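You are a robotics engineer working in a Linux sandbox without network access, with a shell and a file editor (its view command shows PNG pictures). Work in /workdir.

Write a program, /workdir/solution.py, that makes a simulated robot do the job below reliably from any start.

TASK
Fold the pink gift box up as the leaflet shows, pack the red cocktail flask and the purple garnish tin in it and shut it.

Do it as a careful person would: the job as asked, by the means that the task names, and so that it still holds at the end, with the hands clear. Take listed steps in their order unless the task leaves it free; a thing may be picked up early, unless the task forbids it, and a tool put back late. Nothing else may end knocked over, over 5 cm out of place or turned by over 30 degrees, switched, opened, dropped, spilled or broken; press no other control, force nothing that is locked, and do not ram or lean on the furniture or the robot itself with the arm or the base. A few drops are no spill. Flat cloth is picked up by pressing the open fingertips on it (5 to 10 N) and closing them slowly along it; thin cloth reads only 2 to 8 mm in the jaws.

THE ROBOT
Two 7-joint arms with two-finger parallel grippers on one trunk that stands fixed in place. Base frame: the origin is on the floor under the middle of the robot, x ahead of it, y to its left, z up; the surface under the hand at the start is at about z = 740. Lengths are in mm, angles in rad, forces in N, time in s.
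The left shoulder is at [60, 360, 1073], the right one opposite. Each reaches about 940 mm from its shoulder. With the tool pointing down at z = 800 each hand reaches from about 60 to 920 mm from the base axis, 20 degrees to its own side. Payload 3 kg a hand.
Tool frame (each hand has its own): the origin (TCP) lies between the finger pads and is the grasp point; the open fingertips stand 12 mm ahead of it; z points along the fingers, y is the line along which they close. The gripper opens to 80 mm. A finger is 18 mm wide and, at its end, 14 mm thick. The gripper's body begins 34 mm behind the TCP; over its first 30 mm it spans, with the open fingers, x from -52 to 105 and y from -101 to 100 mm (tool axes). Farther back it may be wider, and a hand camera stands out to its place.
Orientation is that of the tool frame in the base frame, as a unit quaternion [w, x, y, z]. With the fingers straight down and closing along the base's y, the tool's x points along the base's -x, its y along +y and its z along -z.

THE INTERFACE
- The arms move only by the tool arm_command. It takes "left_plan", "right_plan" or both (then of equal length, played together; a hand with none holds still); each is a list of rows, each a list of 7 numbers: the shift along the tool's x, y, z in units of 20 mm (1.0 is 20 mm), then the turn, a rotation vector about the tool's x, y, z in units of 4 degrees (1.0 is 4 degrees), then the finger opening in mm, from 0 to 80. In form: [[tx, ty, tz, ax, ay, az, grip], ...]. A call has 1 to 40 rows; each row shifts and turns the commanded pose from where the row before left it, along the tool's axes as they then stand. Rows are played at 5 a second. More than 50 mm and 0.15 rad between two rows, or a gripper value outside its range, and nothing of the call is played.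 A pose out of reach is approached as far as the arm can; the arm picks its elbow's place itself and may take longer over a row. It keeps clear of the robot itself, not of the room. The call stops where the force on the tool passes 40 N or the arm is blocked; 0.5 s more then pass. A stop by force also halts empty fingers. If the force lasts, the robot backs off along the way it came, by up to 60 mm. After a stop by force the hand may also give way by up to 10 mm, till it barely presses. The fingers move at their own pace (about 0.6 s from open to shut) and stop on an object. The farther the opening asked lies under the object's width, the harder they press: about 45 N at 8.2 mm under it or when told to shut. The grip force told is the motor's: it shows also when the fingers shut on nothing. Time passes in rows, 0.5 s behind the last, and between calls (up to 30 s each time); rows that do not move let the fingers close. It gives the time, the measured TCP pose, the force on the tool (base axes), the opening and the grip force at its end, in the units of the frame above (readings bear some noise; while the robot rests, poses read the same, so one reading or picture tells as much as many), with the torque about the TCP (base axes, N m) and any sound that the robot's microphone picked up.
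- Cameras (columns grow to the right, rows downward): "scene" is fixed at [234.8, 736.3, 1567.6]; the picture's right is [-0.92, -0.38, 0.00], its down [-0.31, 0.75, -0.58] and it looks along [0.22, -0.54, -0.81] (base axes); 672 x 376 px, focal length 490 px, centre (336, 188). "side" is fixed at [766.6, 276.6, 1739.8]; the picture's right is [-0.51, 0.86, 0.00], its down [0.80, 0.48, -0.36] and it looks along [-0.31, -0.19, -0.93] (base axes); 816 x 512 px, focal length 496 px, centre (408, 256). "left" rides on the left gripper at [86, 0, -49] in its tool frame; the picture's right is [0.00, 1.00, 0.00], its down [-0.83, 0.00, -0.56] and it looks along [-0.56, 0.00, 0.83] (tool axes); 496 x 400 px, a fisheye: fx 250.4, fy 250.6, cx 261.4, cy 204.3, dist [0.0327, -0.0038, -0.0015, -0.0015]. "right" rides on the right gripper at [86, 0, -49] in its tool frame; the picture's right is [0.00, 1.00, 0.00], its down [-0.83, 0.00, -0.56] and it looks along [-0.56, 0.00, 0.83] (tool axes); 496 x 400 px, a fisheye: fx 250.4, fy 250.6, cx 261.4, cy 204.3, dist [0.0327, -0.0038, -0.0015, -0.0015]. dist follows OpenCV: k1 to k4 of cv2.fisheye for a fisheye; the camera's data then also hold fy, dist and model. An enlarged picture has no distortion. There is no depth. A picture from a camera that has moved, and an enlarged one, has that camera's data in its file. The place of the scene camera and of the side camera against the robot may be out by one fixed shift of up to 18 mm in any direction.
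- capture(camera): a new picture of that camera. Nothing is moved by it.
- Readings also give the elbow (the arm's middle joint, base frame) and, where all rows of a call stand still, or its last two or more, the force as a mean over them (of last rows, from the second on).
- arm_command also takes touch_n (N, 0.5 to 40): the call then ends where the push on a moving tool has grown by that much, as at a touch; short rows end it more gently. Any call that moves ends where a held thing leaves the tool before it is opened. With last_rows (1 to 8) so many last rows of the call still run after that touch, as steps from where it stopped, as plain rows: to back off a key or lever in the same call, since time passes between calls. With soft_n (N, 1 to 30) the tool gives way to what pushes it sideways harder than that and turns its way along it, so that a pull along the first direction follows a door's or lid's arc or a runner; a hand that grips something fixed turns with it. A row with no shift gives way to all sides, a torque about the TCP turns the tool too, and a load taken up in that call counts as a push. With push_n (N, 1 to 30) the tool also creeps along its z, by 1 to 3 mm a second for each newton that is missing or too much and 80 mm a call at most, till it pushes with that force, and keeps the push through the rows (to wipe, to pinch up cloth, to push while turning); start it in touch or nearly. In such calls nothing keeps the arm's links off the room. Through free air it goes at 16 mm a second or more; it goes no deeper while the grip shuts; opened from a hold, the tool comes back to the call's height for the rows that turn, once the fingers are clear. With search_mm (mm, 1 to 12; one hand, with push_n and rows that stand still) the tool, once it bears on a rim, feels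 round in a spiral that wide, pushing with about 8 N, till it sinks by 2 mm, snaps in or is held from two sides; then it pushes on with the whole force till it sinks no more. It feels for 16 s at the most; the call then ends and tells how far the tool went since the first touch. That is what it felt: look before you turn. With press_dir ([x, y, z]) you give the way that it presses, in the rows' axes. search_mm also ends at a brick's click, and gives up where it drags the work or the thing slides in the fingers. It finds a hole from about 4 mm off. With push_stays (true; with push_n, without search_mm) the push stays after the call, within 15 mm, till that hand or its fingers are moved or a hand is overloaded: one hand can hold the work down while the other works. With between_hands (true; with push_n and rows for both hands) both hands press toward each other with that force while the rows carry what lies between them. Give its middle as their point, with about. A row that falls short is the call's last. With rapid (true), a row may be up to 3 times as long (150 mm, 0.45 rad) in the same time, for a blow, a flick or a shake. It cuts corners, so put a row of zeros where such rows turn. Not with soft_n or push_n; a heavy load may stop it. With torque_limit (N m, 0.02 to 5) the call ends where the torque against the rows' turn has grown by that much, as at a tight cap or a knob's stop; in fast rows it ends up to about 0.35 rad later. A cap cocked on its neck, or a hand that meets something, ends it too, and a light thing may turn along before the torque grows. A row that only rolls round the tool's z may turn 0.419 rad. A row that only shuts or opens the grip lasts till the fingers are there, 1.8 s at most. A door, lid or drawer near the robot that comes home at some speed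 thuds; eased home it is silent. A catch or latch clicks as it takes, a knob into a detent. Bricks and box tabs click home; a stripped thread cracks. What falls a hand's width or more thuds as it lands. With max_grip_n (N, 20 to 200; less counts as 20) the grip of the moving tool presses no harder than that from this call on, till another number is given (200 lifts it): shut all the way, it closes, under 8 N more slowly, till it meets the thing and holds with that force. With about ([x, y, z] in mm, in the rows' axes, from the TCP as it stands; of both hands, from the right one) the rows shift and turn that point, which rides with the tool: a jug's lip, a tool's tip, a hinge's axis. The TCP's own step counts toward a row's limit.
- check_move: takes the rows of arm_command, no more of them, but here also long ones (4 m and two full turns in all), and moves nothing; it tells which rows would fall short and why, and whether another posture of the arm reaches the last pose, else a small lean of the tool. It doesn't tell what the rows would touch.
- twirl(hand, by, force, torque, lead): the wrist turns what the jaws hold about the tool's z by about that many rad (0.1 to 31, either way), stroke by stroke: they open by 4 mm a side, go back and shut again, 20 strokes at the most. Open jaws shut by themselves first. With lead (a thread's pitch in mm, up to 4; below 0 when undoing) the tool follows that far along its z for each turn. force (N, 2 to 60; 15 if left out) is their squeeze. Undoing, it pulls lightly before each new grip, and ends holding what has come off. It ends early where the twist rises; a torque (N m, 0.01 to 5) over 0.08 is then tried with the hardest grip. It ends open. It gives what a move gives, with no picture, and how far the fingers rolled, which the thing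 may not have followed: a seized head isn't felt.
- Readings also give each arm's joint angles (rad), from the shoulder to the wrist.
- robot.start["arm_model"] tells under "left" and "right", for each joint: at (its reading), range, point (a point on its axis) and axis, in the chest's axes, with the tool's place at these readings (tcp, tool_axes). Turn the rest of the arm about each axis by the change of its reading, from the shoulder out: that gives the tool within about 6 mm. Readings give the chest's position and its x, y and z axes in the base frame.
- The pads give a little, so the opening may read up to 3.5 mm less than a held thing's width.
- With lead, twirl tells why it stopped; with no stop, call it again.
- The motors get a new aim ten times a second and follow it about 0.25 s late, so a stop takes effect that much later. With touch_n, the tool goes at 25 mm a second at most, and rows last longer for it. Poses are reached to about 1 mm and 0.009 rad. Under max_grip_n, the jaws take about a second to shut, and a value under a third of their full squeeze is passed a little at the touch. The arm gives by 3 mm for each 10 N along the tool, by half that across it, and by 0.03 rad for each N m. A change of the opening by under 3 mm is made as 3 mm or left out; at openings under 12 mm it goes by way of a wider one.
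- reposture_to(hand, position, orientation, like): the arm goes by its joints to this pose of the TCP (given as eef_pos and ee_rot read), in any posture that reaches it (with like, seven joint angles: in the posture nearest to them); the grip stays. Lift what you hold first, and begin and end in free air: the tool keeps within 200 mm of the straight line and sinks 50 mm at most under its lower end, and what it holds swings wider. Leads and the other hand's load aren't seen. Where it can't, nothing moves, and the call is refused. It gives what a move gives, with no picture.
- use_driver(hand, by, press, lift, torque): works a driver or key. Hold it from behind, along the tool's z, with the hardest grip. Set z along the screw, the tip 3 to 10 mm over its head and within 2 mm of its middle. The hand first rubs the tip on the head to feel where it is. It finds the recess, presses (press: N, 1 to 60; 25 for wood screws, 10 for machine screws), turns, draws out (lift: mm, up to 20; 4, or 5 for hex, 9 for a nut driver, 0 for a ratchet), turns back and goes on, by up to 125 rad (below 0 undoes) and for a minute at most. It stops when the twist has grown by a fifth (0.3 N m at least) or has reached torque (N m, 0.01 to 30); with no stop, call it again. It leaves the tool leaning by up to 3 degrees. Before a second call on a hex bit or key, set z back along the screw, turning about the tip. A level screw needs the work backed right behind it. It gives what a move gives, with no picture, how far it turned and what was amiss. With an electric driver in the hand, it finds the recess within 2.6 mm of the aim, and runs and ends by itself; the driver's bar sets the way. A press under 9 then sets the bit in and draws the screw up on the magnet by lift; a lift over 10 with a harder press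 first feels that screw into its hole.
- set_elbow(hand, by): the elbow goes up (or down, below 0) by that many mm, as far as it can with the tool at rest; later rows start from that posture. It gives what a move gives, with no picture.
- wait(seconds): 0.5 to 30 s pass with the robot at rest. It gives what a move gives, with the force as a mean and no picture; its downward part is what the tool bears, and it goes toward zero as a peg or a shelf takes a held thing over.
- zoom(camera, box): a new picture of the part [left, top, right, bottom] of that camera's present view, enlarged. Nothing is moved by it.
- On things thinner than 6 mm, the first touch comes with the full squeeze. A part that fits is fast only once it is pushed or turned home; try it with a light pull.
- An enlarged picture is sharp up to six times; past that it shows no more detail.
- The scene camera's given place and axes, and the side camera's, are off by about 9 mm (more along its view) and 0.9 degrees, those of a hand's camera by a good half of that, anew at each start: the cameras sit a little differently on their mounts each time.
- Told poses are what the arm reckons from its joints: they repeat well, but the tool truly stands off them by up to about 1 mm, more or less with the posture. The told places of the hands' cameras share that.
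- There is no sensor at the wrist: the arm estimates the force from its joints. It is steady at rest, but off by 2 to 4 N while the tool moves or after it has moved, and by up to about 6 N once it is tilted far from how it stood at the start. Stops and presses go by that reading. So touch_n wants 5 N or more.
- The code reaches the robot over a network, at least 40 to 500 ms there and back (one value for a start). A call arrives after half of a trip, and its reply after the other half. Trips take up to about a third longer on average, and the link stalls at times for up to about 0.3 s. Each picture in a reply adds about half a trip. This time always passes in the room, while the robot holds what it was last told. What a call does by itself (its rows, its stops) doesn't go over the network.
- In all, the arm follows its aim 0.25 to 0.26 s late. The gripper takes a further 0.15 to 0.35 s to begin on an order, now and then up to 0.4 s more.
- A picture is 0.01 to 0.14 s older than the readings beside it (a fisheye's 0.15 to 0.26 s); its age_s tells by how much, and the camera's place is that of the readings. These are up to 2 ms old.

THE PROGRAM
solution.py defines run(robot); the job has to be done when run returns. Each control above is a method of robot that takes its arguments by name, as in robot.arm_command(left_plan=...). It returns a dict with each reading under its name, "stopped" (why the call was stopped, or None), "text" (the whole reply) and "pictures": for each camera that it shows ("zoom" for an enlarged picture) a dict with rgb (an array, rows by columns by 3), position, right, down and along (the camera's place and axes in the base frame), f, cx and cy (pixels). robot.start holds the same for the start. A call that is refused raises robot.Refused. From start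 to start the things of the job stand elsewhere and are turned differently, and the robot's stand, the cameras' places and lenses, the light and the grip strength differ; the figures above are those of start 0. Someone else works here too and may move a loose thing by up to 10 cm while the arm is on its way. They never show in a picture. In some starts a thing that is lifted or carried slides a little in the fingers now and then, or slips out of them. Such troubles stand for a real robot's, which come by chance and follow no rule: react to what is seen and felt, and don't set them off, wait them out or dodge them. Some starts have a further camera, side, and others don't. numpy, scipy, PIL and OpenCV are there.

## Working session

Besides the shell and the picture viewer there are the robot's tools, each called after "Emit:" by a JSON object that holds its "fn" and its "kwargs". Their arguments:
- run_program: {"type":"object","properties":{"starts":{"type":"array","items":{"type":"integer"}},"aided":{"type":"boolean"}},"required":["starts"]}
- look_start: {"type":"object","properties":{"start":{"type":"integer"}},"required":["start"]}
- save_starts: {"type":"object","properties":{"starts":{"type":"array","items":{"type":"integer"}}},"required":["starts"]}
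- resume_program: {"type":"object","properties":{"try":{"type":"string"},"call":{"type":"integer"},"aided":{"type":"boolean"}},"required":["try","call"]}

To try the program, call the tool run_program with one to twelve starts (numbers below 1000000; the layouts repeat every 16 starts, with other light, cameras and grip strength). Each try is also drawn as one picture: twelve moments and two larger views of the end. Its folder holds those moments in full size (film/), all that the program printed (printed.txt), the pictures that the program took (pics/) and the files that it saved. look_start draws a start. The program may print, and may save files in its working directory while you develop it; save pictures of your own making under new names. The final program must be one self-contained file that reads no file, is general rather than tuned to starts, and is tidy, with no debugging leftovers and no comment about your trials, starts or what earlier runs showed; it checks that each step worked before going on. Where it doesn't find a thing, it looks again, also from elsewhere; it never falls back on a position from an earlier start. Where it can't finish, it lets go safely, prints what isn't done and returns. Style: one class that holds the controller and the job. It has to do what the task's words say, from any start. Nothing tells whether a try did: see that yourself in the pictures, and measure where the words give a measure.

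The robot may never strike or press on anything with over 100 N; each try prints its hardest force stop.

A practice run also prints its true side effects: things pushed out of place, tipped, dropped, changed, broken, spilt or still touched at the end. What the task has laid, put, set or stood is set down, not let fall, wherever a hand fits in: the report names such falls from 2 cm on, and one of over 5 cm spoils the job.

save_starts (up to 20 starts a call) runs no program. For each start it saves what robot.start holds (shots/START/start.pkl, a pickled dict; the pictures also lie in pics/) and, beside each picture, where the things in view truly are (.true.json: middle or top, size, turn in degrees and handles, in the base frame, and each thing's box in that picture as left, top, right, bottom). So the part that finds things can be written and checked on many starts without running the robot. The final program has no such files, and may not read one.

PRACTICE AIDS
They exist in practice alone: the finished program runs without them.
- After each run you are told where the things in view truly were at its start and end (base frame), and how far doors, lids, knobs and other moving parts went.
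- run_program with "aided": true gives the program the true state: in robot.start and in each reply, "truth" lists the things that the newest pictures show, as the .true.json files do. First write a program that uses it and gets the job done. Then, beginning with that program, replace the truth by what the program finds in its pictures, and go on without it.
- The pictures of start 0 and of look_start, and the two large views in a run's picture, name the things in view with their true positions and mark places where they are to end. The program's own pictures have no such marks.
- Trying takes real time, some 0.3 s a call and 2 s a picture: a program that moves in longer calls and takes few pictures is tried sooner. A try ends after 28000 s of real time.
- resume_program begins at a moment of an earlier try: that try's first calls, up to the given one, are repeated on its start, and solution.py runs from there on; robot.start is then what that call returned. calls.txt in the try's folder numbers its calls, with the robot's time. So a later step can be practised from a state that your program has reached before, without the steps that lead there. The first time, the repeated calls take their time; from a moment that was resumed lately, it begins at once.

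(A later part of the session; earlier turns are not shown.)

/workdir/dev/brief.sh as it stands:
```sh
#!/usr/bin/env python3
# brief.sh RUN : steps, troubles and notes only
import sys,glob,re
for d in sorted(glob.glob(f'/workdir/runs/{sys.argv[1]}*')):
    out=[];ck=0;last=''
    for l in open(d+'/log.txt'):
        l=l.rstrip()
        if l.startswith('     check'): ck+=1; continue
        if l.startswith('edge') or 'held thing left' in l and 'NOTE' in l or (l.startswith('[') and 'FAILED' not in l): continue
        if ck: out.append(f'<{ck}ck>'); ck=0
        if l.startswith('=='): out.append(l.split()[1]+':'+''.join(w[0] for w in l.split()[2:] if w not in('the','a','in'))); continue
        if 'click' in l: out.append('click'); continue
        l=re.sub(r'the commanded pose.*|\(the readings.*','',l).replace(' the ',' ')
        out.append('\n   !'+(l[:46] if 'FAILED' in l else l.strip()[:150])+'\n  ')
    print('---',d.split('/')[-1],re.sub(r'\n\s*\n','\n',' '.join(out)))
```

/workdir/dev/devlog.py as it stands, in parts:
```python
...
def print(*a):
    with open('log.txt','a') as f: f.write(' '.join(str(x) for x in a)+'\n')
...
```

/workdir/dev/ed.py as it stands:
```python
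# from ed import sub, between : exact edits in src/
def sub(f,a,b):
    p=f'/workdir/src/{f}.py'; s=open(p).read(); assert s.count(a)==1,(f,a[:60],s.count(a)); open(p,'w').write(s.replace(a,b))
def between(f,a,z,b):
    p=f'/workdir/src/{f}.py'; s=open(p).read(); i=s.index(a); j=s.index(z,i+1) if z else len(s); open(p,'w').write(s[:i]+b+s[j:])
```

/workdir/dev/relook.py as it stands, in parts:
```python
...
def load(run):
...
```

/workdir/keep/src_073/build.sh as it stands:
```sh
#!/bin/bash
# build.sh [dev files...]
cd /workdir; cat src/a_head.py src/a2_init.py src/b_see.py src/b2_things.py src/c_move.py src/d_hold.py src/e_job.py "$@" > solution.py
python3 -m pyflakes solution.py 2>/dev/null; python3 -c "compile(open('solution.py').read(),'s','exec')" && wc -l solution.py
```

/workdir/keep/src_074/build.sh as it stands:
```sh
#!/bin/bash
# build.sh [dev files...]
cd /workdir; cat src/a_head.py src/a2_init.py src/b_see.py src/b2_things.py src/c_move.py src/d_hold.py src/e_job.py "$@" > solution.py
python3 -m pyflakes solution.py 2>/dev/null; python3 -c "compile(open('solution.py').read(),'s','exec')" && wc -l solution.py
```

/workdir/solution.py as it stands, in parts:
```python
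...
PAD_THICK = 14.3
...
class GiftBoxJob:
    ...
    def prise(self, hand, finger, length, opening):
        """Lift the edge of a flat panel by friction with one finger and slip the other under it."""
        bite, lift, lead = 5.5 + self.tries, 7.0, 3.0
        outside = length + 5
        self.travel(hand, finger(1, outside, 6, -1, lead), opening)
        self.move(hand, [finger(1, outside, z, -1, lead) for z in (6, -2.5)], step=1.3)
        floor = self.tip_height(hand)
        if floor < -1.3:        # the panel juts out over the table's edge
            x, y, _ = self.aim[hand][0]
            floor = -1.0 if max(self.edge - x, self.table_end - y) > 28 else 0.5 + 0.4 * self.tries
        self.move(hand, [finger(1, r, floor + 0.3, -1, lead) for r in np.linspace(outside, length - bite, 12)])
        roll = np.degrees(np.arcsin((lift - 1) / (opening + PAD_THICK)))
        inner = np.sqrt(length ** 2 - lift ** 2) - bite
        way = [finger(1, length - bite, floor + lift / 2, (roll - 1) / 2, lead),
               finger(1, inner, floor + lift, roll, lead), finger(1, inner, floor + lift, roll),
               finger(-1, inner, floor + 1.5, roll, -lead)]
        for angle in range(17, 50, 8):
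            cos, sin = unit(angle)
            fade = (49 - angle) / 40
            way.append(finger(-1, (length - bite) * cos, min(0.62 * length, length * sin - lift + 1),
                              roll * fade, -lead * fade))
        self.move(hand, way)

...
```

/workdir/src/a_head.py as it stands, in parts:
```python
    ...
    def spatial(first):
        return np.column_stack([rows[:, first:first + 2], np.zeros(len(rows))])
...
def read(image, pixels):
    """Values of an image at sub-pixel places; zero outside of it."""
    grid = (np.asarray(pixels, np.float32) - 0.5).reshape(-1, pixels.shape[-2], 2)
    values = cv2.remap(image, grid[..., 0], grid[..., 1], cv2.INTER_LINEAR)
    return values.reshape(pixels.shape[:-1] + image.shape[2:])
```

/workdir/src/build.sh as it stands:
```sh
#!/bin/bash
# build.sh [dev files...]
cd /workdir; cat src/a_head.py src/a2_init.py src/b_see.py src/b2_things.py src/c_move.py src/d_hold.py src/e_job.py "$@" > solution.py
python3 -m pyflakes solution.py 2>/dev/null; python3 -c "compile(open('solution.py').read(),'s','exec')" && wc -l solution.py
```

```bash
cd /workdir && python3 dev/brief.sh 068_start34 | cut -c1-250; python3 dev/trace.py 068_start34 20 75 -b 2>&1 | cut -c1-250
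```

```text
--- 068_start34 #0:st #26:mr #59:rns 
   !NOTE #78 prise/fold: stopped in row 4 (right hand): force on tool passed its limit at 40 N
   !raise near side: stopped in row 4 (right hand): force on tool passed its limit at 40 N
   #116:rfs #164:ssu #208:ffe #226:ffe #235:fbe #262:fbe #270:rfw #309:lfw click #348:mr #354:rbw #380:fw #431:fw #465:ff #494:sboib #524:pfwh #532:pf #591:pt #613:sl 
   !The box is folded, packed and shut.
   !END 1052.0 T(505,201,92) fr90 ri90 in90 ba87 li90 fl89 w+92 fe+90 be+90 fe-90
  
#21 24 survey/calibration_views l[66.2 29.6 88.1] F[-1 -1  2] g80.1 r[-223.8   29.5   87.7] F[ 0  0 -1] g80.1 T(555,152,102) 
#24 27 survey/calibration_views l[ 65.7  29.  137.1] F[-1  0 -1] g80.1 r[-223.6   29.2  137.5] F[-1 -1  0] g80.1  
#28 32 park/travel l[360.3  28.3 287.7] F[0 0 0] g80.1 r[-223.    36.1  137.5] F[ 0 -2  1] g80.1 T(555,152,103) 
#29 33 travel/straighten l[360.7  28.5 287.6] F[ 0 -1  1] g80.1 r[-222.5   35.9  137.6] F[ 0 -2  0] g80.1  
#31 36 park/travel l[360.4  28.4 287.7] F[-1  0  1] g80.1 r[-291.5  182.9  287.4] F[-1 -1  0] g80.1 T(555,152,102) 
#35 38 free_spots/overviews l[264.7  59.7 287.6] F[ 1 -1 -1] g80.1 r[-291.8  182.   288. ] F[-1  0 -1] g80.1  
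#41 41 pick/travel l[265.2  59.7 287.6] F[ 1 -1  1] g80.1 r[-243.1  167.1  102.8] F[0 0 0] g75.9  
#44 43 set_aside/pick l[265.1  59.7 287.6] F[0 0 0] g80.1 r[-243.6  165.1   33.2] F[-1 -1  0] g75.9  
#46 45 set_aside/pick l[265.1  59.9 287.7] F[0 0 0] g80.1 r[-243.8  165.2    3.5] F[-1  0  1] g75.9  
#47 47 pick/grip l[265.   59.8 287.6] F[0 0 0] g80.1 r[-243.8  165.2    3.6] F[-1  0  1] g50.7  
#48 48 set_aside/pick l[265.   59.8 287.6] F[0 0 0] g80.1 r[-243.3  165.    18.7] F[-2  1 -2] g50.7  
#50 51 lay_down/haul l[265.1  59.7 287.6] F[0 1 2] g80.1 r[-372.9  169.7   18.6] F[-1 -2  0] g50.7  
#51 52 lay_down/put l[265.2  59.8 287.6] F[-1  1  1] g80.1 r[-372.9  169.7   18.7] F[-1 -1  0] g50.7  
#52 53 lay_down/put l[265.1  59.9 287.7] F[0 0 0] g80.1 r[-372.3  169.4    7.3] F[-1 -2 -1] g50.7  
#53 54 lay_down/put l[265.1  59.9 287.6] F[1 0 0] g80.1 r[-372.4  169.9    3.4] F[-1 -3  1] g50.7  
#54 55 put/grip l[265.   59.8 287.6] F[1 0 0] g80.1 r[-372.2  170.     2.4] F[-1 -3  0] g75.9  
#55 57 put/rise l[264.9  59.6 287.6] F[0 0 1] g80.1 r[-373.   169.5   72.3] F[1 0 0] g75.9  
#56 58 set_aside/rise l[265.   59.6 287.5] F[0 0 1] g80.1 r[-373.9  168.9  102.2] F[ 1 -2  0] g75.9  
#59 60 park/travel l[361.   28.5 288. ] F[-1  1  0] g80.1 r[-373.5  168.5  103. ] F[ 0 -2  0] g75.9  
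#61 62 park/travel l[360.9  28.4 288.1] F[-2 -1  1] g80.1 r[-292.6  181.9  288.6] F[0 1 0] g79.8  
#64 66 approach/travel l[360.9  28.4 288.1] F[0 1 1] g80.1 r[-39.3 -25.6  76. ] F[ 2 -2  3] g79.8 d[-1.4 -0.6 -1.8]  
#66 68 raise_near_side/press l[361.1  27.7 288. ] F[0 1 2] g80.1 r[-37.6 -26.1  13. ] F[3 0 1] g79.8  
#67 69 raise_near_side/press l[361.   27.7 288.1] F[0 1 2] g80.1 r[-37.9 -25.7   8.5] F[ 2 -1  4] g79.5 T(554,152,103) 
#68 71 raise_near_side/press l[360.9  27.9 288.2] F[0 1 2] g80.1 r[-38.  -25.7   8.3] F[ 2  1 16] g79.5 d[ 0.6 -2.1  6.7]  
#69 73 raise_near_side/press l[361.   28.1 288.3] F[0 1 2] g80.1 r[-37.9 -25.7   8.2] F[ 4 -1 24] g79.5 d[ 1.3 -3.3 11.7]  
#70 74 travel/straighten l[361.1  28.6 288.5] F[-1  1  1] g80.1 r[-37.9 -25.7   8.2] F[ 3  0 24] g79.5 d[ 1.3 -3.3 11.7]  
#72 77 look/travel l[209.6  20.5 140.3] F[1 1 1] g80.1 r[-37.9 -25.7   8.2] F[ 4 -1 24] g79.5 d[ 1.3 -3.3 11.7]  
#75 81 prise/travel l[ 30.4 144.9   7.2] F[ 0 -1  1] g60.0 r[-38.8 -26.5   8.2] F[ 4  0 24] g79.5 d[ 1.2 -3.3 11.7] T(555,152,103) 
```

```bash
cd /workdir && python3 dev/trace.py 068_start34 75 116 -b 2>&1 | cut -c1-290; grep -n "edge\|#7[0-9]\|#8[0-9]\|#9[0-9]" runs/068_start34/log.txt | cut -c1-200 | head -20; cat dev/trace.py | head -40
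```

```text
#75 81 prise/travel l[ 30.4 144.9   7.2] F[ 0 -1  1] g60.0 r[-38.8 -26.5   8.2] F[ 4  0 24] g79.5 d[ 1.2 -3.3 11.7] T(555,152,103) 
#76 84 fold/prise l[ 30.4 144.6  -0.3] F[0 1 6] g60.0 r[-38.8 -26.5   8.2] F[ 4 -1 24] g79.5 d[ 1.2 -3.3 11.7]  
#77 86 fold/prise l[ 30.4 144.4  -0.1] F[ 3 29 11] g60.0 d[-0.1  9.5  0.1] r[-38.8 -26.5   8.2] F[ 4 -2 23] g79.5 d[ 1.2 -3.3 11.7]  
#78 88 fold/prise l[ 30.5 134.    3.3] F[1 1 6] g59.7 d[ -0.3  17.5 -29.6] r[-40.4 -28.    8.6] F[1 0 5] g79.8 d[-0.5 -4.8 12.1] T(558,151,101) stopped in row 4 (right hand): the force on the tool passed its limit at 40 N (the readings are from after the stop); the commanded pose is now th
#79 89 stand_clear/let_go l[ 30.5 134.1   3.5] F[0 1 3] g60.0 r[-40.4 -28.    8.6] F[ 2 -1  2] g79.8  
#80 90 let_go/grip l[ 30.4 134.1   3.5] F[0 1 3] g60.0 r[-40.4 -28.1   8.6] F[ 2 -1  2] g79.8  
#81 91 stand_clear/let_go l[ 20.9 133.9  83.1] F[-2  0  0] g60.0 r[-40.4 -28.3   8.6] F[ 3 -2  1] g79.8  
#82 92 release/rise l[ 20.8 133.9  82.9] F[-1  2  0] g60.0 r[-40.3 -28.   98.1] F[ 2 -2  2] g79.8  
#84 96 park/travel l[ 20.8 134.   83. ] F[-1  0  0] g60.0 r[-292.3  180.4  288.2] F[ 1 -2  0] g79.8  
#86 99 park/travel l[360.4  30.4 288.4] F[-1  0  2] g80.1 d[0.4 2.3 0.4] r[-292.2  180.4  288.2] F[ 0 -2  0] g79.8  
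#87 101 find_box/overviews l[264.   59.5 288.1] F[-1  0  0] g80.1 r[-292.5  180.9  288.3] F[ 0 -3  0] g79.8  
#90 102 travel/straighten l[265.3  67.8 288.3] F[-1 -1  1] g80.1 r[-293.3  178.9  288.2] F[ 0 -2  0] g79.8  
#92 105 park/travel l[362.2  38.5 288. ] F[0 0 0] g80.1 r[-293.3  178.9  288.2] F[ 1 -2  0] g79.8  
#95 108 approach/travel l[362.2  38.4 288. ] F[0 0 2] g80.1 r[-38.1 -25.4  77.7] F[ 2 -3  2] g79.8  
#97 110 raise_near_side/press l[361.9  38.4 288. ] F[0 0 1] g80.1 r[-37.7 -25.4  12.7] F[3 0 2] g79.8  
#98 111 raise_near_side/press l[361.8  38.4 288. ] F[0 0 1] g80.1 r[-37.9 -25.1   8.6] F[2 1 4] g79.8  
#99 113 raise_near_side/press l[361.8  38.6 288.1] F[0 0 1] g80.1 r[-38.  -25.    8.4] F[ 3  0 14] g79.8 d[ 0.6 -1.4  6.8]  
#100 115 raise_near_side/press l[361.8  38.7 288.2] F[0 0 1] g80.1 r[-38.1 -25.    8.3] F[ 5 -1 24] g79.8 d[ 1.4 -3.  13.3]  
#101 116 travel/straighten l[362.   39.1 288.2] F[ 0 -1  0] g80.1 r[-38.1 -25.    8.3] F[ 4 -1 24] g79.8 d[ 1.4 -3.  13.3]  
#103 120 look/travel l[210.   20.4 140.2] F[ 0 -1  1] g80.1 r[-38.1 -25.    8.3] F[ 5  0 24] g79.8 d[ 1.4 -3.  13.3]  
#106 124 prise/travel l[ 30.2 144.8   6.8] F[-1 -2  2] g60.0 r[-38.8 -25.5   8.3] F[ 4  0 25] g79.5 d[ 1.3 -2.8 13.3]  
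#107 126 fold/prise l[ 30.5 145.    1. ] F[ 1  0 10] g60.3 d[-0.1 -0.1  2.9] r[-38.8 -25.5   8.3] F[ 4  0 25] g79.5 d[ 1.3 -2.8 13.3]  
#108 129 fold/prise l[ 31.4 138.2   1. ] F[ 0 10  3] g60.0 d[ 0.8  4.5 -0.6] r[-39.5 -26.3   8.1] F[ 4 -2 24] g79.5 d[ 0.7 -3.6 13.1] T(559,151,101) 
#109 131 fold/prise l[ 31.3 121.3  34.3] F[ 3 15  6] g59.7 d[1.2 5.4 1.4] r[-39.9 -28.1   8.3] F[ 4 -6 23] g79.2 d[ 0.2 -5.4 13.3] T(562,151,100) s+43 
#110 133 raise_near_side/fold l[30.3 93.4 43.2] F[0 5 3] g60.3 r[-40.  -28.2   8.3] F[ 4 -6 22] g79.2 d[ 0.2 -5.5 13.3] s+79 
#111 138 fold/dwell l[30.3 93.4 43.2] F[0 5 3] g60.3 r[-39.9 -28.1   8.3] F[ 4 -6 23] g79.2 d[ 0.2 -5.4 13.3]  
#112 140 raise_near_side/fold l[ 30.6 139.  102.2] F[-1 -2  0] g60.0 r[-39.9 -28.1   8.3] F[ 4 -6 22] g79.2 d[ 0.2 -5.4 13.3] T(562,150,100) s+44 
#113 142 travel/straighten l[ 30.3 139.3 102.5] F[-1 -1 -1] g60.0 r[-40.  -28.    8.3] F[ 3 -5 23] g79.2 d[ 0.1 -5.3 13.3]  
#115 145 look/travel l[210.2  20.7 139.7] F[-2  2  1] g80.1 r[-40.  -27.9   8.3] F[ 3 -5 23] g79.2 d[ 0.2 -5.2 13.3] T(561,150,100) 
4:edge 410.0 -325.0 station [501.  165.3] pose [555.2 153.7 102.4] [ 0.5  2.  -0.1] mount [-0.1 -0.4  6.4 -0.3 -0.1 -0.2 -0.4  2.6 -4.6 -0.  -0.   0.2]
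13:[77] #73 raise_near_side l n127 0.95 (555,154,102) e[ 0.1  2.8 -0.2] 
14:  NOTE #78 prise/fold: stopped in row 4 (right hand): the force on the tool passed its limit at 40 N (the readings are from after the stop); the commanded pose is now the measured one
16:[101] #89 find_box l n384 0.99 (558,153,101) e[ 0.4  1.6 -0.1] s+0/0
17:[108] #96 press r n104 1.00 (559,153,101) e[ 0.9  2.3 -0. ] 
# trace.py run first last : per-call poses (box frame), forces, truth
import sys,pickle,numpy as np,glob
sys.path.insert(0,'/workdir/dev')
from scipy.spatial.transform import Rotation as Rot
np.set_printoptions(precision=1,suppress=True,linewidth=220)
d=glob.glob(f'/workdir/runs/{sys.argv[1]}*')[0]; rec=pickle.load(open(d+'/dev.pkl','rb'))[2]; a,b=int(sys.argv[2]),int(sys.argv[3]); last=''
for x in rec:
    if a<=x['n']<=b:
        st=x['state']; r=x['r']; yaw=st['yaw']+(180 if np.sin(np.radians(st['yaw']))<0 else 0); B=Rot.from_euler('z',yaw,degrees=True).as_matrix().T; c=np.array([st['x'],st['y'],740])
        o=f"#{x['n']} {r['clock']:.0f} {'/'.join(x['who'].split('/')[-2:])}"
        for h in (('left','right') if '-b' in sys.argv else x['hands']):
            q=r[h+'_ee_rot']; M=Rot.from_quat([*q[1:],q[0]]).as_matrix(); p=np.array(r[h+'_eef_pos']); F=np.array(r.get(h+'_mean force',r[h+'_ft_force']))
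            o+=f" {h[0]}{B@(p+12*M[:,2]-c)} F{(B@F).round().astype(int)} g{r[h+'_gripper_width']:.1f}"
            e=B@(p-x['aim'][h][0])
            if np.linalg.norm(e)>2: o+=f' d{e}'
        if '-c' in sys.argv:
            from arm import clear
            k=clear(r['left_joint angles'],r['right_joint angles'],r['left_gripper_width'],r['right_gripper_width']); o+=f' c{k[0]:.0f} {k[1]}-{k[2]}'
        t=x['ttext']; tt=[w for w in t.split() if w not in last.split()]; last=t
        print(o,' '.join(tt),r['stopped'] or '')
```

```bash
cd /workdir && sed -n 55,130p runs/074_start98/calls.txt | cut -c1-60 | tr '\n' ';'; ls runs/074_start98; grep -n "def tip_height" -A8 src/*.py; grep -n "def rows" -A32 src/c_move.py
```

```text
55 65.4 s check_move;56 68.0 s arm_command;57 68.2 s check_move;58 68.4 s check_move;59 72.4 s arm_command;60 72.7 s capture;61 74.2 s arm_command;62 75.7 s arm_command;63 77.9 s arm_command;64 79.9 s arm_command;65 81.1 s reposture_to;66 81.3 s check_move;67 84.9 s arm_command;68 85.1 s capture;69 85.5 s check_move;70 89.6 s arm_command;71 91.9 s arm_command;72 92.9 s arm_command;73 94.1 s arm_command;74 95.6 s arm_command;75 97.2 s arm_command;76 97.4 s check_move;77 101.2 s arm_command;78 102.5 s reposture_to;79 102.8 s check_move;80 106.3 s arm_command;81 108.1 s arm_command;82 108.4 s capture;83 108.8 s capture;84 110.5 s reposture_to;85 110.8 s check_move;86 113.0 s arm_command;87 113.3 s check_move;88 113.5 s check_move;89 117.5 s arm_command;90 117.7 s capture;91 119.5 s arm_command;92 121.1 s arm_command;93 123.3 s arm_command;94 125.4 s arm_command;95 126.6 s reposture_to;96 126.8 s check_move;97 130.4 s arm_command;98 130.7 s capture;99 131.1 s check_move;100 135.2 s arm_command;101 137.6 s arm_command;102 138.6 s arm_command;103 139.7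 s arm_command;104 141.1 s arm_command;105 142.6 s arm_command;106 142.9 s check_move;107 146.7 s arm_command;108 148.0 s reposture_to;109 148.3 s check_move;110 152.0 s arm_command;111 153.8 s arm_command;112 154.1 s capture;113 154.5 s capture;114 156.2 s reposture_to;115 156.4 s check_move;116 158.5 s arm_command;117 158.8 s check_move;118 159.0 s check_move;119 163.0 s arm_command;120 163.2 s capture;121 164.7 s arm_command;122 166.2 s arm_command;123 168.4 s arm_command;124 170.5 s arm_command;125 171.8 s reposture_to;126 172.0 s check_move;127 175.6 s arm_command;128 175.8 s capture;129 176.3 s check_move;130 180.5 s arm_command;calls.txt
film
film.png
pics
printed.txt
solution.py
src/c_move.py:25:    def tip_height(self, hand):
src/c_move.py-26-        """How far the lowest edge of a hand's fingertips is above the table."""
src/c_move.py-27-        place, axes = self.pose(hand)
src/c_move.py-28-        reach = np.abs(axes[2, :2]) @ [PAD_HALF, (self.width(hand) + PAD_THICK) / 2]
src/c_move.py-29-        return place[2] + TIP * axes[2, 2] - reach - TABLE
src/c_move.py-30-
src/c_move.py-31-    def rows(self, hand, way, step, turn, gradual=False):
src/c_move.py-32-        """Rows that take a hand along a way of (place, turn) or (place, turn, opening).
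src/c_move.py-33-
31:    def rows(self, hand, way, step, turn, gradual=False):
32-        """Rows that take a hand along a way of (place, turn) or (place, turn, opening).
33-
34-        The fingers move at the start of each leg or, if gradual, in steps along it.
35-        """
36-        (place, axes), opening, rows = self.aim[hand], self.opening[hand], []
37-        for goal, goal_axes, *change in way:
38-            before, opening = opening, change[0] if change else opening
39-            spin = Rotation.from_matrix(axes.T @ goal_axes).as_rotvec()
40-            count = max(1, int(np.ceil(max(np.linalg.norm(goal - place) / step, np.linalg.norm(spin) / turn))))
41-            for left in range(count)[::-1]:
42-                lag = gradual * 4 * int((before - opening) * left / count / 4)
43-                rows.append([*(axes.T @ (goal - place) / count / 20), *(np.degrees(spin) / count / 4), opening + lag])
44-                axes = axes @ Rotation.from_rotvec(spin / count).as_matrix()
45-            place, axes = goal, goal_axes
46-        return [[float(value) for value in row] for row in rows], opening
47-
48-    def play(self, ways, step=40.0, turn=0.14, rest=0, gradual=False, **options):
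49-        """Move hands along their ways together, then rest for some rows; raises if they are stopped."""
50-        plans = {}
51-        for hand, way in ways.items():
52-            plans[hand], self.opening[hand] = self.rows(hand, way, step, turn, gradual)
53-            self.aim[hand] = way[-1][:2] if way else self.aim[hand]
54-        length = max(map(len, plans.values())) + rest
55-        for hand, plan in plans.items():
56-            plan += [[0.0] * 6 + [float(self.opening[hand])]] * (length - len(plan))
57-        for first in range(0, length, 40):
58-            try:
59-                reply = self.call('arm_command', **options,
60-                                  **{hand + '_plan': plan[first:first + 40] for hand, plan in plans.items()})
61-                if reply['stopped']:    # both hands start anew from where they are
62-                    self.aim = {hand: self.pose(hand) for hand in HANDS}
63-                if reply['stopped'] or 'out of reach' in reply['text']:
```

```bash
cd /workdir && cat > dev/prises.py <<'E'
# prises.py: probe / slide readings of every prise in dev runs, with the working finger's place against the table edge
import sys,pickle,glob,re,numpy as np
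from scipy.spatial.transform import Rotation as Rot
np.set_printoptions(precision=1,suppress=True,linewidth=220)
rows=[]
for d in sorted(glob.glob('/workdir/runs/0[5-9]*')):
    try: rec=pickle.load(open(d+'/dev.pkl','rb'))[2]
    except Exception: continue
    m=re.search(r'edge ([\d.]+)',open(d+'/log.txt').read())
    if not m: continue
    edge=float(m.group(1))
    for i,x in enumerate(rec[1:-2],1):
        if x['who'].endswith('fold/prise') and not rec[i-1]['who'].endswith('fold/prise'):
            h=x['hands'][0]; r=x['r']; q=r[h+'_ee_rot']; M=Rot.from_quat([*q[1:],q[0]]).as_matrix(); p=np.array(r[h+'_eef_pos']); w=r[h+'_gripper_width']
            tips=[p+12*M[:,2]+s*(w+14)/2*M[:,1] for s in (1,-1)]; tips.sort(key=lambda t:t[2])
            low=p[2]+12*M[2,2]-np.abs(M[2,:2])@[9,(w+14)/2]-740
            F=np.array(r[h+'_ft_force']); T=np.array(r[h+'_moment'])-np.array(rec[i-1]['r'][h+'_moment']); dF=F-np.array(rec[i-1]['r'][h+'_ft_force'])
            arm=(tips[0]-p)/1000; sign=T@np.cross(arm/np.linalg.norm(arm[:2]),[0,0,1])
            n=rec[i+1]; F2=np.array(n['r'][h+'_ft_force'])
            rows.append((tips[0][0]-edge,f"{d[-11:]} #{x['n']} {h[0]} w{w:.0f} work {tips[0][0]-edge:.0f} other {tips[1][0]-edge:.0f} floor {low:.1f} dFz {dF[2]:.0f} M {sign:.2f} | slide F{np.linalg.norm(F2[:2]):.0f} z{F2[2]:.0f} {'STOP' if n['r']['stopped'] or rec[i+2]['r']['stopped'] else ''}",low,w))
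lim=float(sys.argv[1])
for r in sorted(rows):
    if r[0]<lim: print(r[1])
on=np.array([r[2] for r in rows if r[0]>15]); print(len(on),np.percentile(on,[0,5,25,50,75,95,100]))
E
python3 dev/prises.py 22
```

```text
062_start66 #333 r w24 work -55 other -59 floor -1.5 dFz -1 M 0.05 | slide F10 z-0 
068_start38 #416 r w24 work -53 other -55 floor -2.4 dFz 0 M -0.05 | slide F15 z2 
068_start44 #350 r w24 work -50 other -52 floor -2.8 dFz -1 M 0.06 | slide F12 z1 
073_start93 #389 r w24 work -50 other -53 floor -2.4 dFz 1 M -0.09 | slide F11 z2 
067_start47 #365 r w24 work -48 other -50 floor -2.7 dFz 1 M 0.06 | slide F13 z2 
050_start38 #339 r w24 work -48 other -51 floor -3.1 dFz -3 M -0.02 | slide F14 z2 
062_start70 #332 r w24 work -48 other -50 floor -2.2 dFz -1 M 0.06 | slide F14 z3 
073_start44 #371 r w24 work -48 other -50 floor -2.9 dFz 0 M 0.05 | slide F13 z0 
062_start65 #300 r w24 work -46 other -48 floor -2.6 dFz 1 M 0.18 | slide F14 z3 
073_start84 #322 r w24 work -46 other -48 floor -2.4 dFz -1 M -0.07 | slide F11 z3 
068_start40 #422 r w24 work -46 other -48 floor -3.3 dFz 1 M 0.03 | slide F12 z3 
062_start71 #410 r w24 work -46 other -48 floor -2.3 dFz 1 M -0.06 | slide F10 z0 
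062_start64 #308 r w24 work -45 other -46 floor -2.3 dFz -0 M -0.05 | slide F14 z3 
068_start45 #375 r w24 work -44 other -47 floor -2.4 dFz -0 M -0.02 | slide F16 z3 
073_start32 #385 r w24 work -43 other -44 floor -2.7 dFz -0 M 0.42 | slide F10 z2 
062_start68 #273 r w24 work -43 other -45 floor -2.8 dFz 0 M 0.04 | slide F9 z2 
068_start32 #383 r w24 work -43 other -44 floor -2.5 dFz -1 M -0.11 | slide F12 z4 
070_start92 #353 r w24 work -42 other -43 floor -2.3 dFz 1 M -0.14 | slide F13 z3 
073_start95 #375 r w24 work -42 other -45 floor -2.8 dFz -0 M -0.09 | slide F15 z2 
073_start92 #405 r w24 work -42 other -44 floor -2.2 dFz 0 M 0.14 | slide F13 z3 
050_start45 #304 r w24 work -42 other -44 floor -2.5 dFz -1 M 0.18 | slide F12 z2 
051_start43 #275 r w24 work -41 other -43 floor -2.5 dFz 1 M -0.09 | slide F14 z4 
067_start35 #452 r w24 work -41 other -42 floor -2.3 dFz 0 M -0.02 | slide F14 z1 
067_start32 #370 r w24 work -41 other -42 floor -2.5 dFz -0 M -0.10 | slide F13 z4 
067_start32 #72 r w60 work -40 other -50 floor -2.6 dFz -0 M -0.03 | slide F9 z2 
062_start64 #73 r w60 work -40 other -50 floor -2.8 dFz 1 M 0.14 | slide F13 z3 
051_start47 #324 r w24 work -40 other -43 floor -2.2 dFz -0 M -0.11 | slide F12 z2 
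053_start48 #72 r w60 work -40 other -50 floor -2.5 dFz 0 M -0.24 | slide F11 z2 
073_start32 #79 r w60 work -40 other -49 floor -1.7 dFz 2 M 0.04 | slide F10 z2 
062_start69 #265 r w24 work -40 other -42 floor -2.6 dFz 1 M 0.23 | slide F12 z3 
068_start32 #79 r w60 work -40 other -49 floor -2.2 dFz 1 M -0.02 | slide F9 z2 
050_start40 #353 r w24 work -39 other -40 floor -2.0 dFz -0 M 0.06 | slide F10 z4 
051_start42 #266 r w24 work -39 other -40 floor -3.0 dFz 1 M 0.12 | slide F14 z2 
073_start91 #347 r w24 work -39 other -41 floor -2.9 dFz 2 M 0.23 | slide F15 z4 
067_start37 #312 r w24 work -39 other -40 floor -2.6 dFz 0 M 0.15 | slide F14 z3 
051_start26 #266 r w24 work -38 other -40 floor -2.3 dFz 1 M -0.05 | slide F11 z3 
051_start37 #265 r w24 work -37 other -40 floor -2.3 dFz -1 M 0.07 | slide F12 z1 
050_start33 #321 r w24 work -37 other -39 floor -1.8 dFz -0 M -0.06 | slide F8 z2 
070_start91 #412 r w24 work -37 other -39 floor -2.6 dFz -1 M -0.25 | slide F18 z4 
073_start87 #387 r w24 work -37 other -39 floor -2.1 dFz -0 M 0.13 | slide F16 z5 
068_start39 #385 r w24 work -37 other -37 floor -2.8 dFz 2 M 0.15 | slide F12 z5 
067_start44 #338 r w24 work -36 other -37 floor -2.7 dFz 0 M 0.08 | slide F13 z-0 
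051_start34 #299 r w23 work -34 other -36 floor -2.5 dFz 1 M -0.18 | slide F12 z4 
051_start36 #269 r w24 work -33 other -34 floor -3.5 dFz 1 M 0.04 | slide F9 z4 
067_start39 #375 r w24 work -33 other -33 floor -2.6 dFz 0 M -0.07 | slide F13 z3 
068_start34 #421 r w25 work -33 other -35 floor -2.1 dFz -1 M 0.08 | slide F14 z2 
070_start87 #387 r w24 work -32 other -34 floor -2.7 dFz -1 M 0.20 | slide F17 z4 
068_start46 #335 r w24 work -32 other -34 floor -3.1 dFz 0 M 0.26 | slide F14 z2 
067_start33 #368 r w24 work -30 other -30 floor -2.4 dFz 0 M -0.16 | slide F11 z3 
067_start36 #316 r w24 work -29 other -28 floor -2.0 dFz -2 M 0.22 | slide F11 z3 
051_start46 #261 r w24 work -28 other -29 floor -2.3 dFz 1 M 0.08 | slide F14 z4 
067_start33 #71 l w60 work -24 other -7 floor -1.0 dFz 6 M -0.33 | slide F8 z1 
050_start33 #71 l w60 work -23 other -6 floor -0.7 dFz 2 M 0.06 | slide F7 z1 
062_start65 #72 l w60 work -23 other -6 floor -1.0 dFz 4 M -0.24 | slide F10 z0 
062_start67 #398 r w24 work -22 other -22 floor -3.2 dFz -2 M 0.06 | slide F15 z4 
051_start43 #41 l w60 work -15 other -2 floor -1.1 dFz 6 M -0.14 | slide F17 z2 
070_start91 #41 l w60 work -15 other -2 floor -1.1 dFz 3 M 0.03 | slide F15 z1 
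073_start91 #41 l w60 work -14 other -1 floor -1.2 dFz 4 M -0.38 | slide F15 z2 
051_start34 #70 l w60 work -10 other 2 floor -1.1 dFz 6 M -0.27 | slide F29 z9 
068_start34 #76 l w60 work -9 other 3 floor -1.1 dFz 4 M -0.25 | slide F29 z11 STOP
062_start66 #72 l w60 work -7 other 5 floor -1.0 dFz 5 M -0.08 | slide F21 z6 
068_start34 #107 l w60 work -5 other 5 floor 0.6 dFz 8 M 0.20 | slide F10 z3 
062_start66 #103 l w60 work -5 other 6 floor -0.7 dFz 6 M 0.03 | slide F24 z6 
053_start53 #40 l w60 work -4 other -19 floor 0.3 dFz 1 M 0.28 | slide F10 z3 
062_start69 #41 l w60 work -4 other -19 floor 1.0 dFz 7 M 0.52 | slide F10 z3 
051_start37 #40 l w60 work -4 other -18 floor 0.3 dFz 4 M 0.31 | slide F12 z3 
067_start37 #40 l w60 work -3 other -17 floor -0.0 dFz 7 M 0.48 | slide F12 z2 
062_start68 #42 l w60 work 0 other 23 floor 0.4 dFz 6 M 0.05 | slide F7 z1 
050_start40 #124 l w60 work 0 other 35 floor 0.2 dFz 6 M 0.41 | slide F8 z1 
073_start84 #42 l w60 work 0 other 23 floor 0.4 dFz 3 M 0.20 | slide F9 z2 
068_start40 #113 l w60 work 1 other 34 floor 0.1 dFz 8 M 0.47 | slide F8 z2 
053_start56 #113 l w60 work 3 other 37 floor 0.1 dFz 5 M 0.05 | slide F10 z2 
067_start36 #43 l w60 work 3 other 26 floor -0.0 dFz 7 M 0.26 | slide F12 z1 
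051_start36 #43 l w60 work 3 other 26 floor -0.0 dFz 7 M 0.22 | slide F11 z2 
050_start38 #108 l w60 work 4 other -22 floor 0.4 dFz 7 M 0.44 | slide F5 z3 
068_start38 #106 l w60 work 4 other -22 floor 0.5 dFz 6 M 0.14 | slide F5 z2 
062_start70 #101 l w60 work 5 other -21 floor 0.3 dFz 6 M 0.17 | slide F7 z2 
068_start39 #100 l w60 work 14 other -14 floor 0.4 dFz 6 M 0.17 | slide F12 z2 
067_start39 #100 l w60 work 14 other -13 floor 0.3 dFz 7 M 0.12 | slide F12 z2 
073_start87 #104 l w59 work 15 other -12 floor 0.1 dFz 7 M 0.05 | slide F11 z3 
070_start87 #104 l w60 work 16 other -11 floor -0.0 dFz 6 M 0.42 | slide F11 z5 
067_start47 #68 l w60 work 21 other 32 floor 0.6 dFz 7 M 0.55 | slide F9 z4 
073_start44 #53 l w60 work 21 other 42 floor 0.1 dFz 3 M 0.13 | slide F9 z0 
051_start47 #72 l w60 work 22 other 32 floor 0.4 dFz 8 M 0.37 | slide F9 z4 
068_start44 #53 l w60 work 22 other 43 floor 0.1 dFz 7 M 0.36 | slide F9 z-0 
073_start92 #42 l w60 work 22 other 43 floor 0.3 dFz 6 M 0.40 | slide F9 z2 
166 [-1.5 -0.3  0.1  0.3  0.5  0.7  1.4]
```

```bash
cd /workdir && python3 dev/prises.py 1000 | awk '{for(i=1;i<=NF;i++) if($i=="floor") f=$(i+1); for(i=1;i<=NF;i++) if($i=="work") w=$(i+1); if (w>22 && (f<-0.2||f>0.9)) print}' | head -40; echo; python3 dev/prises.py 1000 | awk '{for(i=1;i<=NF;i++) if($i=="slide") f=substr($(i+1),2)+0; if (f>17) print}'; grep -h "not done yet" runs/0[5-7]*/log.txt runs/0[5-7]*/printed.txt | sort | uniq -c; grep -l "near side: not done" runs/0[5-7]*/log.txt runs/0[5-7]*/printed.txt
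```

```text
051_start26 #41 l w60 work 34 other 50 floor -0.3 dFz 4 M 0.12 | slide F10 z2 
073_start84 #377 r w50 work 48 other 112 floor -0.5 dFz 2 M 0.29 | slide F10 z2 
051_start36 #338 r w50 work 55 other 118 floor 1.1 dFz 7 M 0.10 | slide F8 z2 
073_start84 #349 r w24 work 214 other 217 floor -0.6 dFz 4 M 0.19 | slide F16 z-0 
068_start32 #414 r w24 work 219 other 223 floor -0.4 dFz 6 M 0.08 | slide F13 z1 
062_start66 #379 r w24 work 221 other 223 floor -0.5 dFz 3 M -0.02 | slide F14 z-1 
062_start68 #299 r w24 work 223 other 227 floor -0.3 dFz 5 M 0.27 | slide F13 z1 
051_start36 #314 r w24 work 223 other 225 floor 1.2 dFz 8 M 0.21 | slide F14 z0 
067_start36 #401 r w24 work 223 other 225 floor 1.0 dFz 5 M 0.10 | slide F14 z1 
070_start91 #444 r w23 work 227 other 229 floor -0.5 dFz 4 M 0.21 | slide F13 z-0 
062_start71 #179 l w40 work 231 other 233 floor -0.3 dFz 6 M 0.15 | slide F13 z-0 
062_start69 #82 l w40 work 231 other 234 floor 1.4 dFz 7 M 0.14 | slide F12 z-1 
062_start67 #187 l w40 work 232 other 235 floor -1.5 dFz 1 M 0.03 | slide F9 z-1 
051_start26 #82 l w40 work 233 other 235 floor -0.4 dFz 4 M 0.09 | slide F11 z-1 

070_start91 #412 r w24 work -37 other -39 floor -2.6 dFz -1 M -0.25 | slide F18 z4 
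051_start34 #70 l w60 work -10 other 2 floor -1.1 dFz 6 M -0.27 | slide F29 z9 
068_start34 #76 l w60 work -9 other 3 floor -1.1 dFz 4 M -0.25 | slide F29 z11 STOP
062_start66 #72 l w60 work -7 other 5 floor -1.0 dFz 5 M -0.08 | slide F21 z6 
062_start66 #103 l w60 work -5 other 6 floor -0.7 dFz 6 M 0.03 | slide F24 z6 
068_start45 #431 r w50 work 49 other 113 floor 0.3 dFz 8 M 0.25 | slide F18 z3 
067_start33 #391 r w24 work 229 other 233 floor 0.5 dFz 6 M 0.41 | slide F18 z-1 
      2 lock the front wall: not done yet
      4 raise the near side: not done yet
runs/062_start66/log.txt
runs/062_start71/log.txt
runs/063_start82/printed.txt
runs/074_start107/printed.txt
```

```bash
cd /workdir && python3 dev/brief.sh 062_start71 | cut -c1-250; python3 dev/prises.py 1000 | grep 062_start71; grep -n "raise_near_side\|not done" runs/062_start71/log.txt | cut -c1-200
```

```text
--- 062_start71 #0:st #20:mr #90:rns 
   !raise near side: not done yet
   #146:rfs #188:ssu #230:ffe #264:ffe #272:fbe #296:fbe #305:rfw #331:lfw click #363:mr #395:cw #420:cw #445:cf #468:rbw #499:pf #526:pt #548:sl 
   !The box is folded, packed and shut.
   !END 983.2 T(583,186,91) fr90 ri88 in91 ba88 li92 fl88 s+90 w+88 fe+90 be+90 fe-90 be-89
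  
062_start71 #410 r w24 work -46 other -48 floor -2.3 dFz 1 M -0.06 | slide F10 z0 
062_start71 #108 l w60 work 22 other -5 floor 0.2 dFz 4 M 0.17 | slide F6 z2 
062_start71 #137 l w60 work 26 other -2 floor 0.3 dFz 3 M 0.23 | slide F5 z1 
062_start71 #459 r w50 work 54 other 118 floor 0.5 dFz 7 M 0.19 | slide F11 z2 
062_start71 #434 r w24 work 218 other 222 floor 0.6 dFz 6 M 0.06 | slide F12 z-0 
062_start71 #179 l w40 work 231 other 233 floor -0.3 dFz 6 M 0.15 | slide F13 z-0 
18:[118] #105 raise_near_side l n120 0.98 (636,237,71) e[-2.   3.9 -0.1] 
19:[144] #116 raise_near_side l n117 0.99 (640,235,71) e[-1.4  3.8 -0. ] s+9/8
20:raise the near side: not done yet
22:[174] #134 raise_near_side l n119 0.99 (639,234,71) e[-1.9  4.2 -0. ] 
23:[202] #146 raise_near_side l n108 0.98 (640,234,71) e[-1.3  4.   0.2] s+45/44
```

```bash
cd /workdir && python3 - <<'E'
import sys; sys.path.insert(0,'dev')
from ed import *
sub('d_hold',"""        if floor < -1.3:        # the panel juts out over the table's edge
            x, y, _ = self.aim[hand][0]
""","""        if floor < -0.45:       # the finger is beyond the table's edge and must not catch on it
            place, axes = self.aim[hand]
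            x, y, _ = place + np.abs(axes[:, 1]) * (opening + PAD_THICK) / 2
""")
E
echo "UPTO=1" > /tmp/upto.py; src/build.sh dev/devlog.py /tmp/upto.py; tail -3 solution.py
```

```text
1847 solution.py
    except Exception: print(traceback.format_exc())
    print('END',d.reading['clock'],d.true_text()); d.save()
UPTO=1
```

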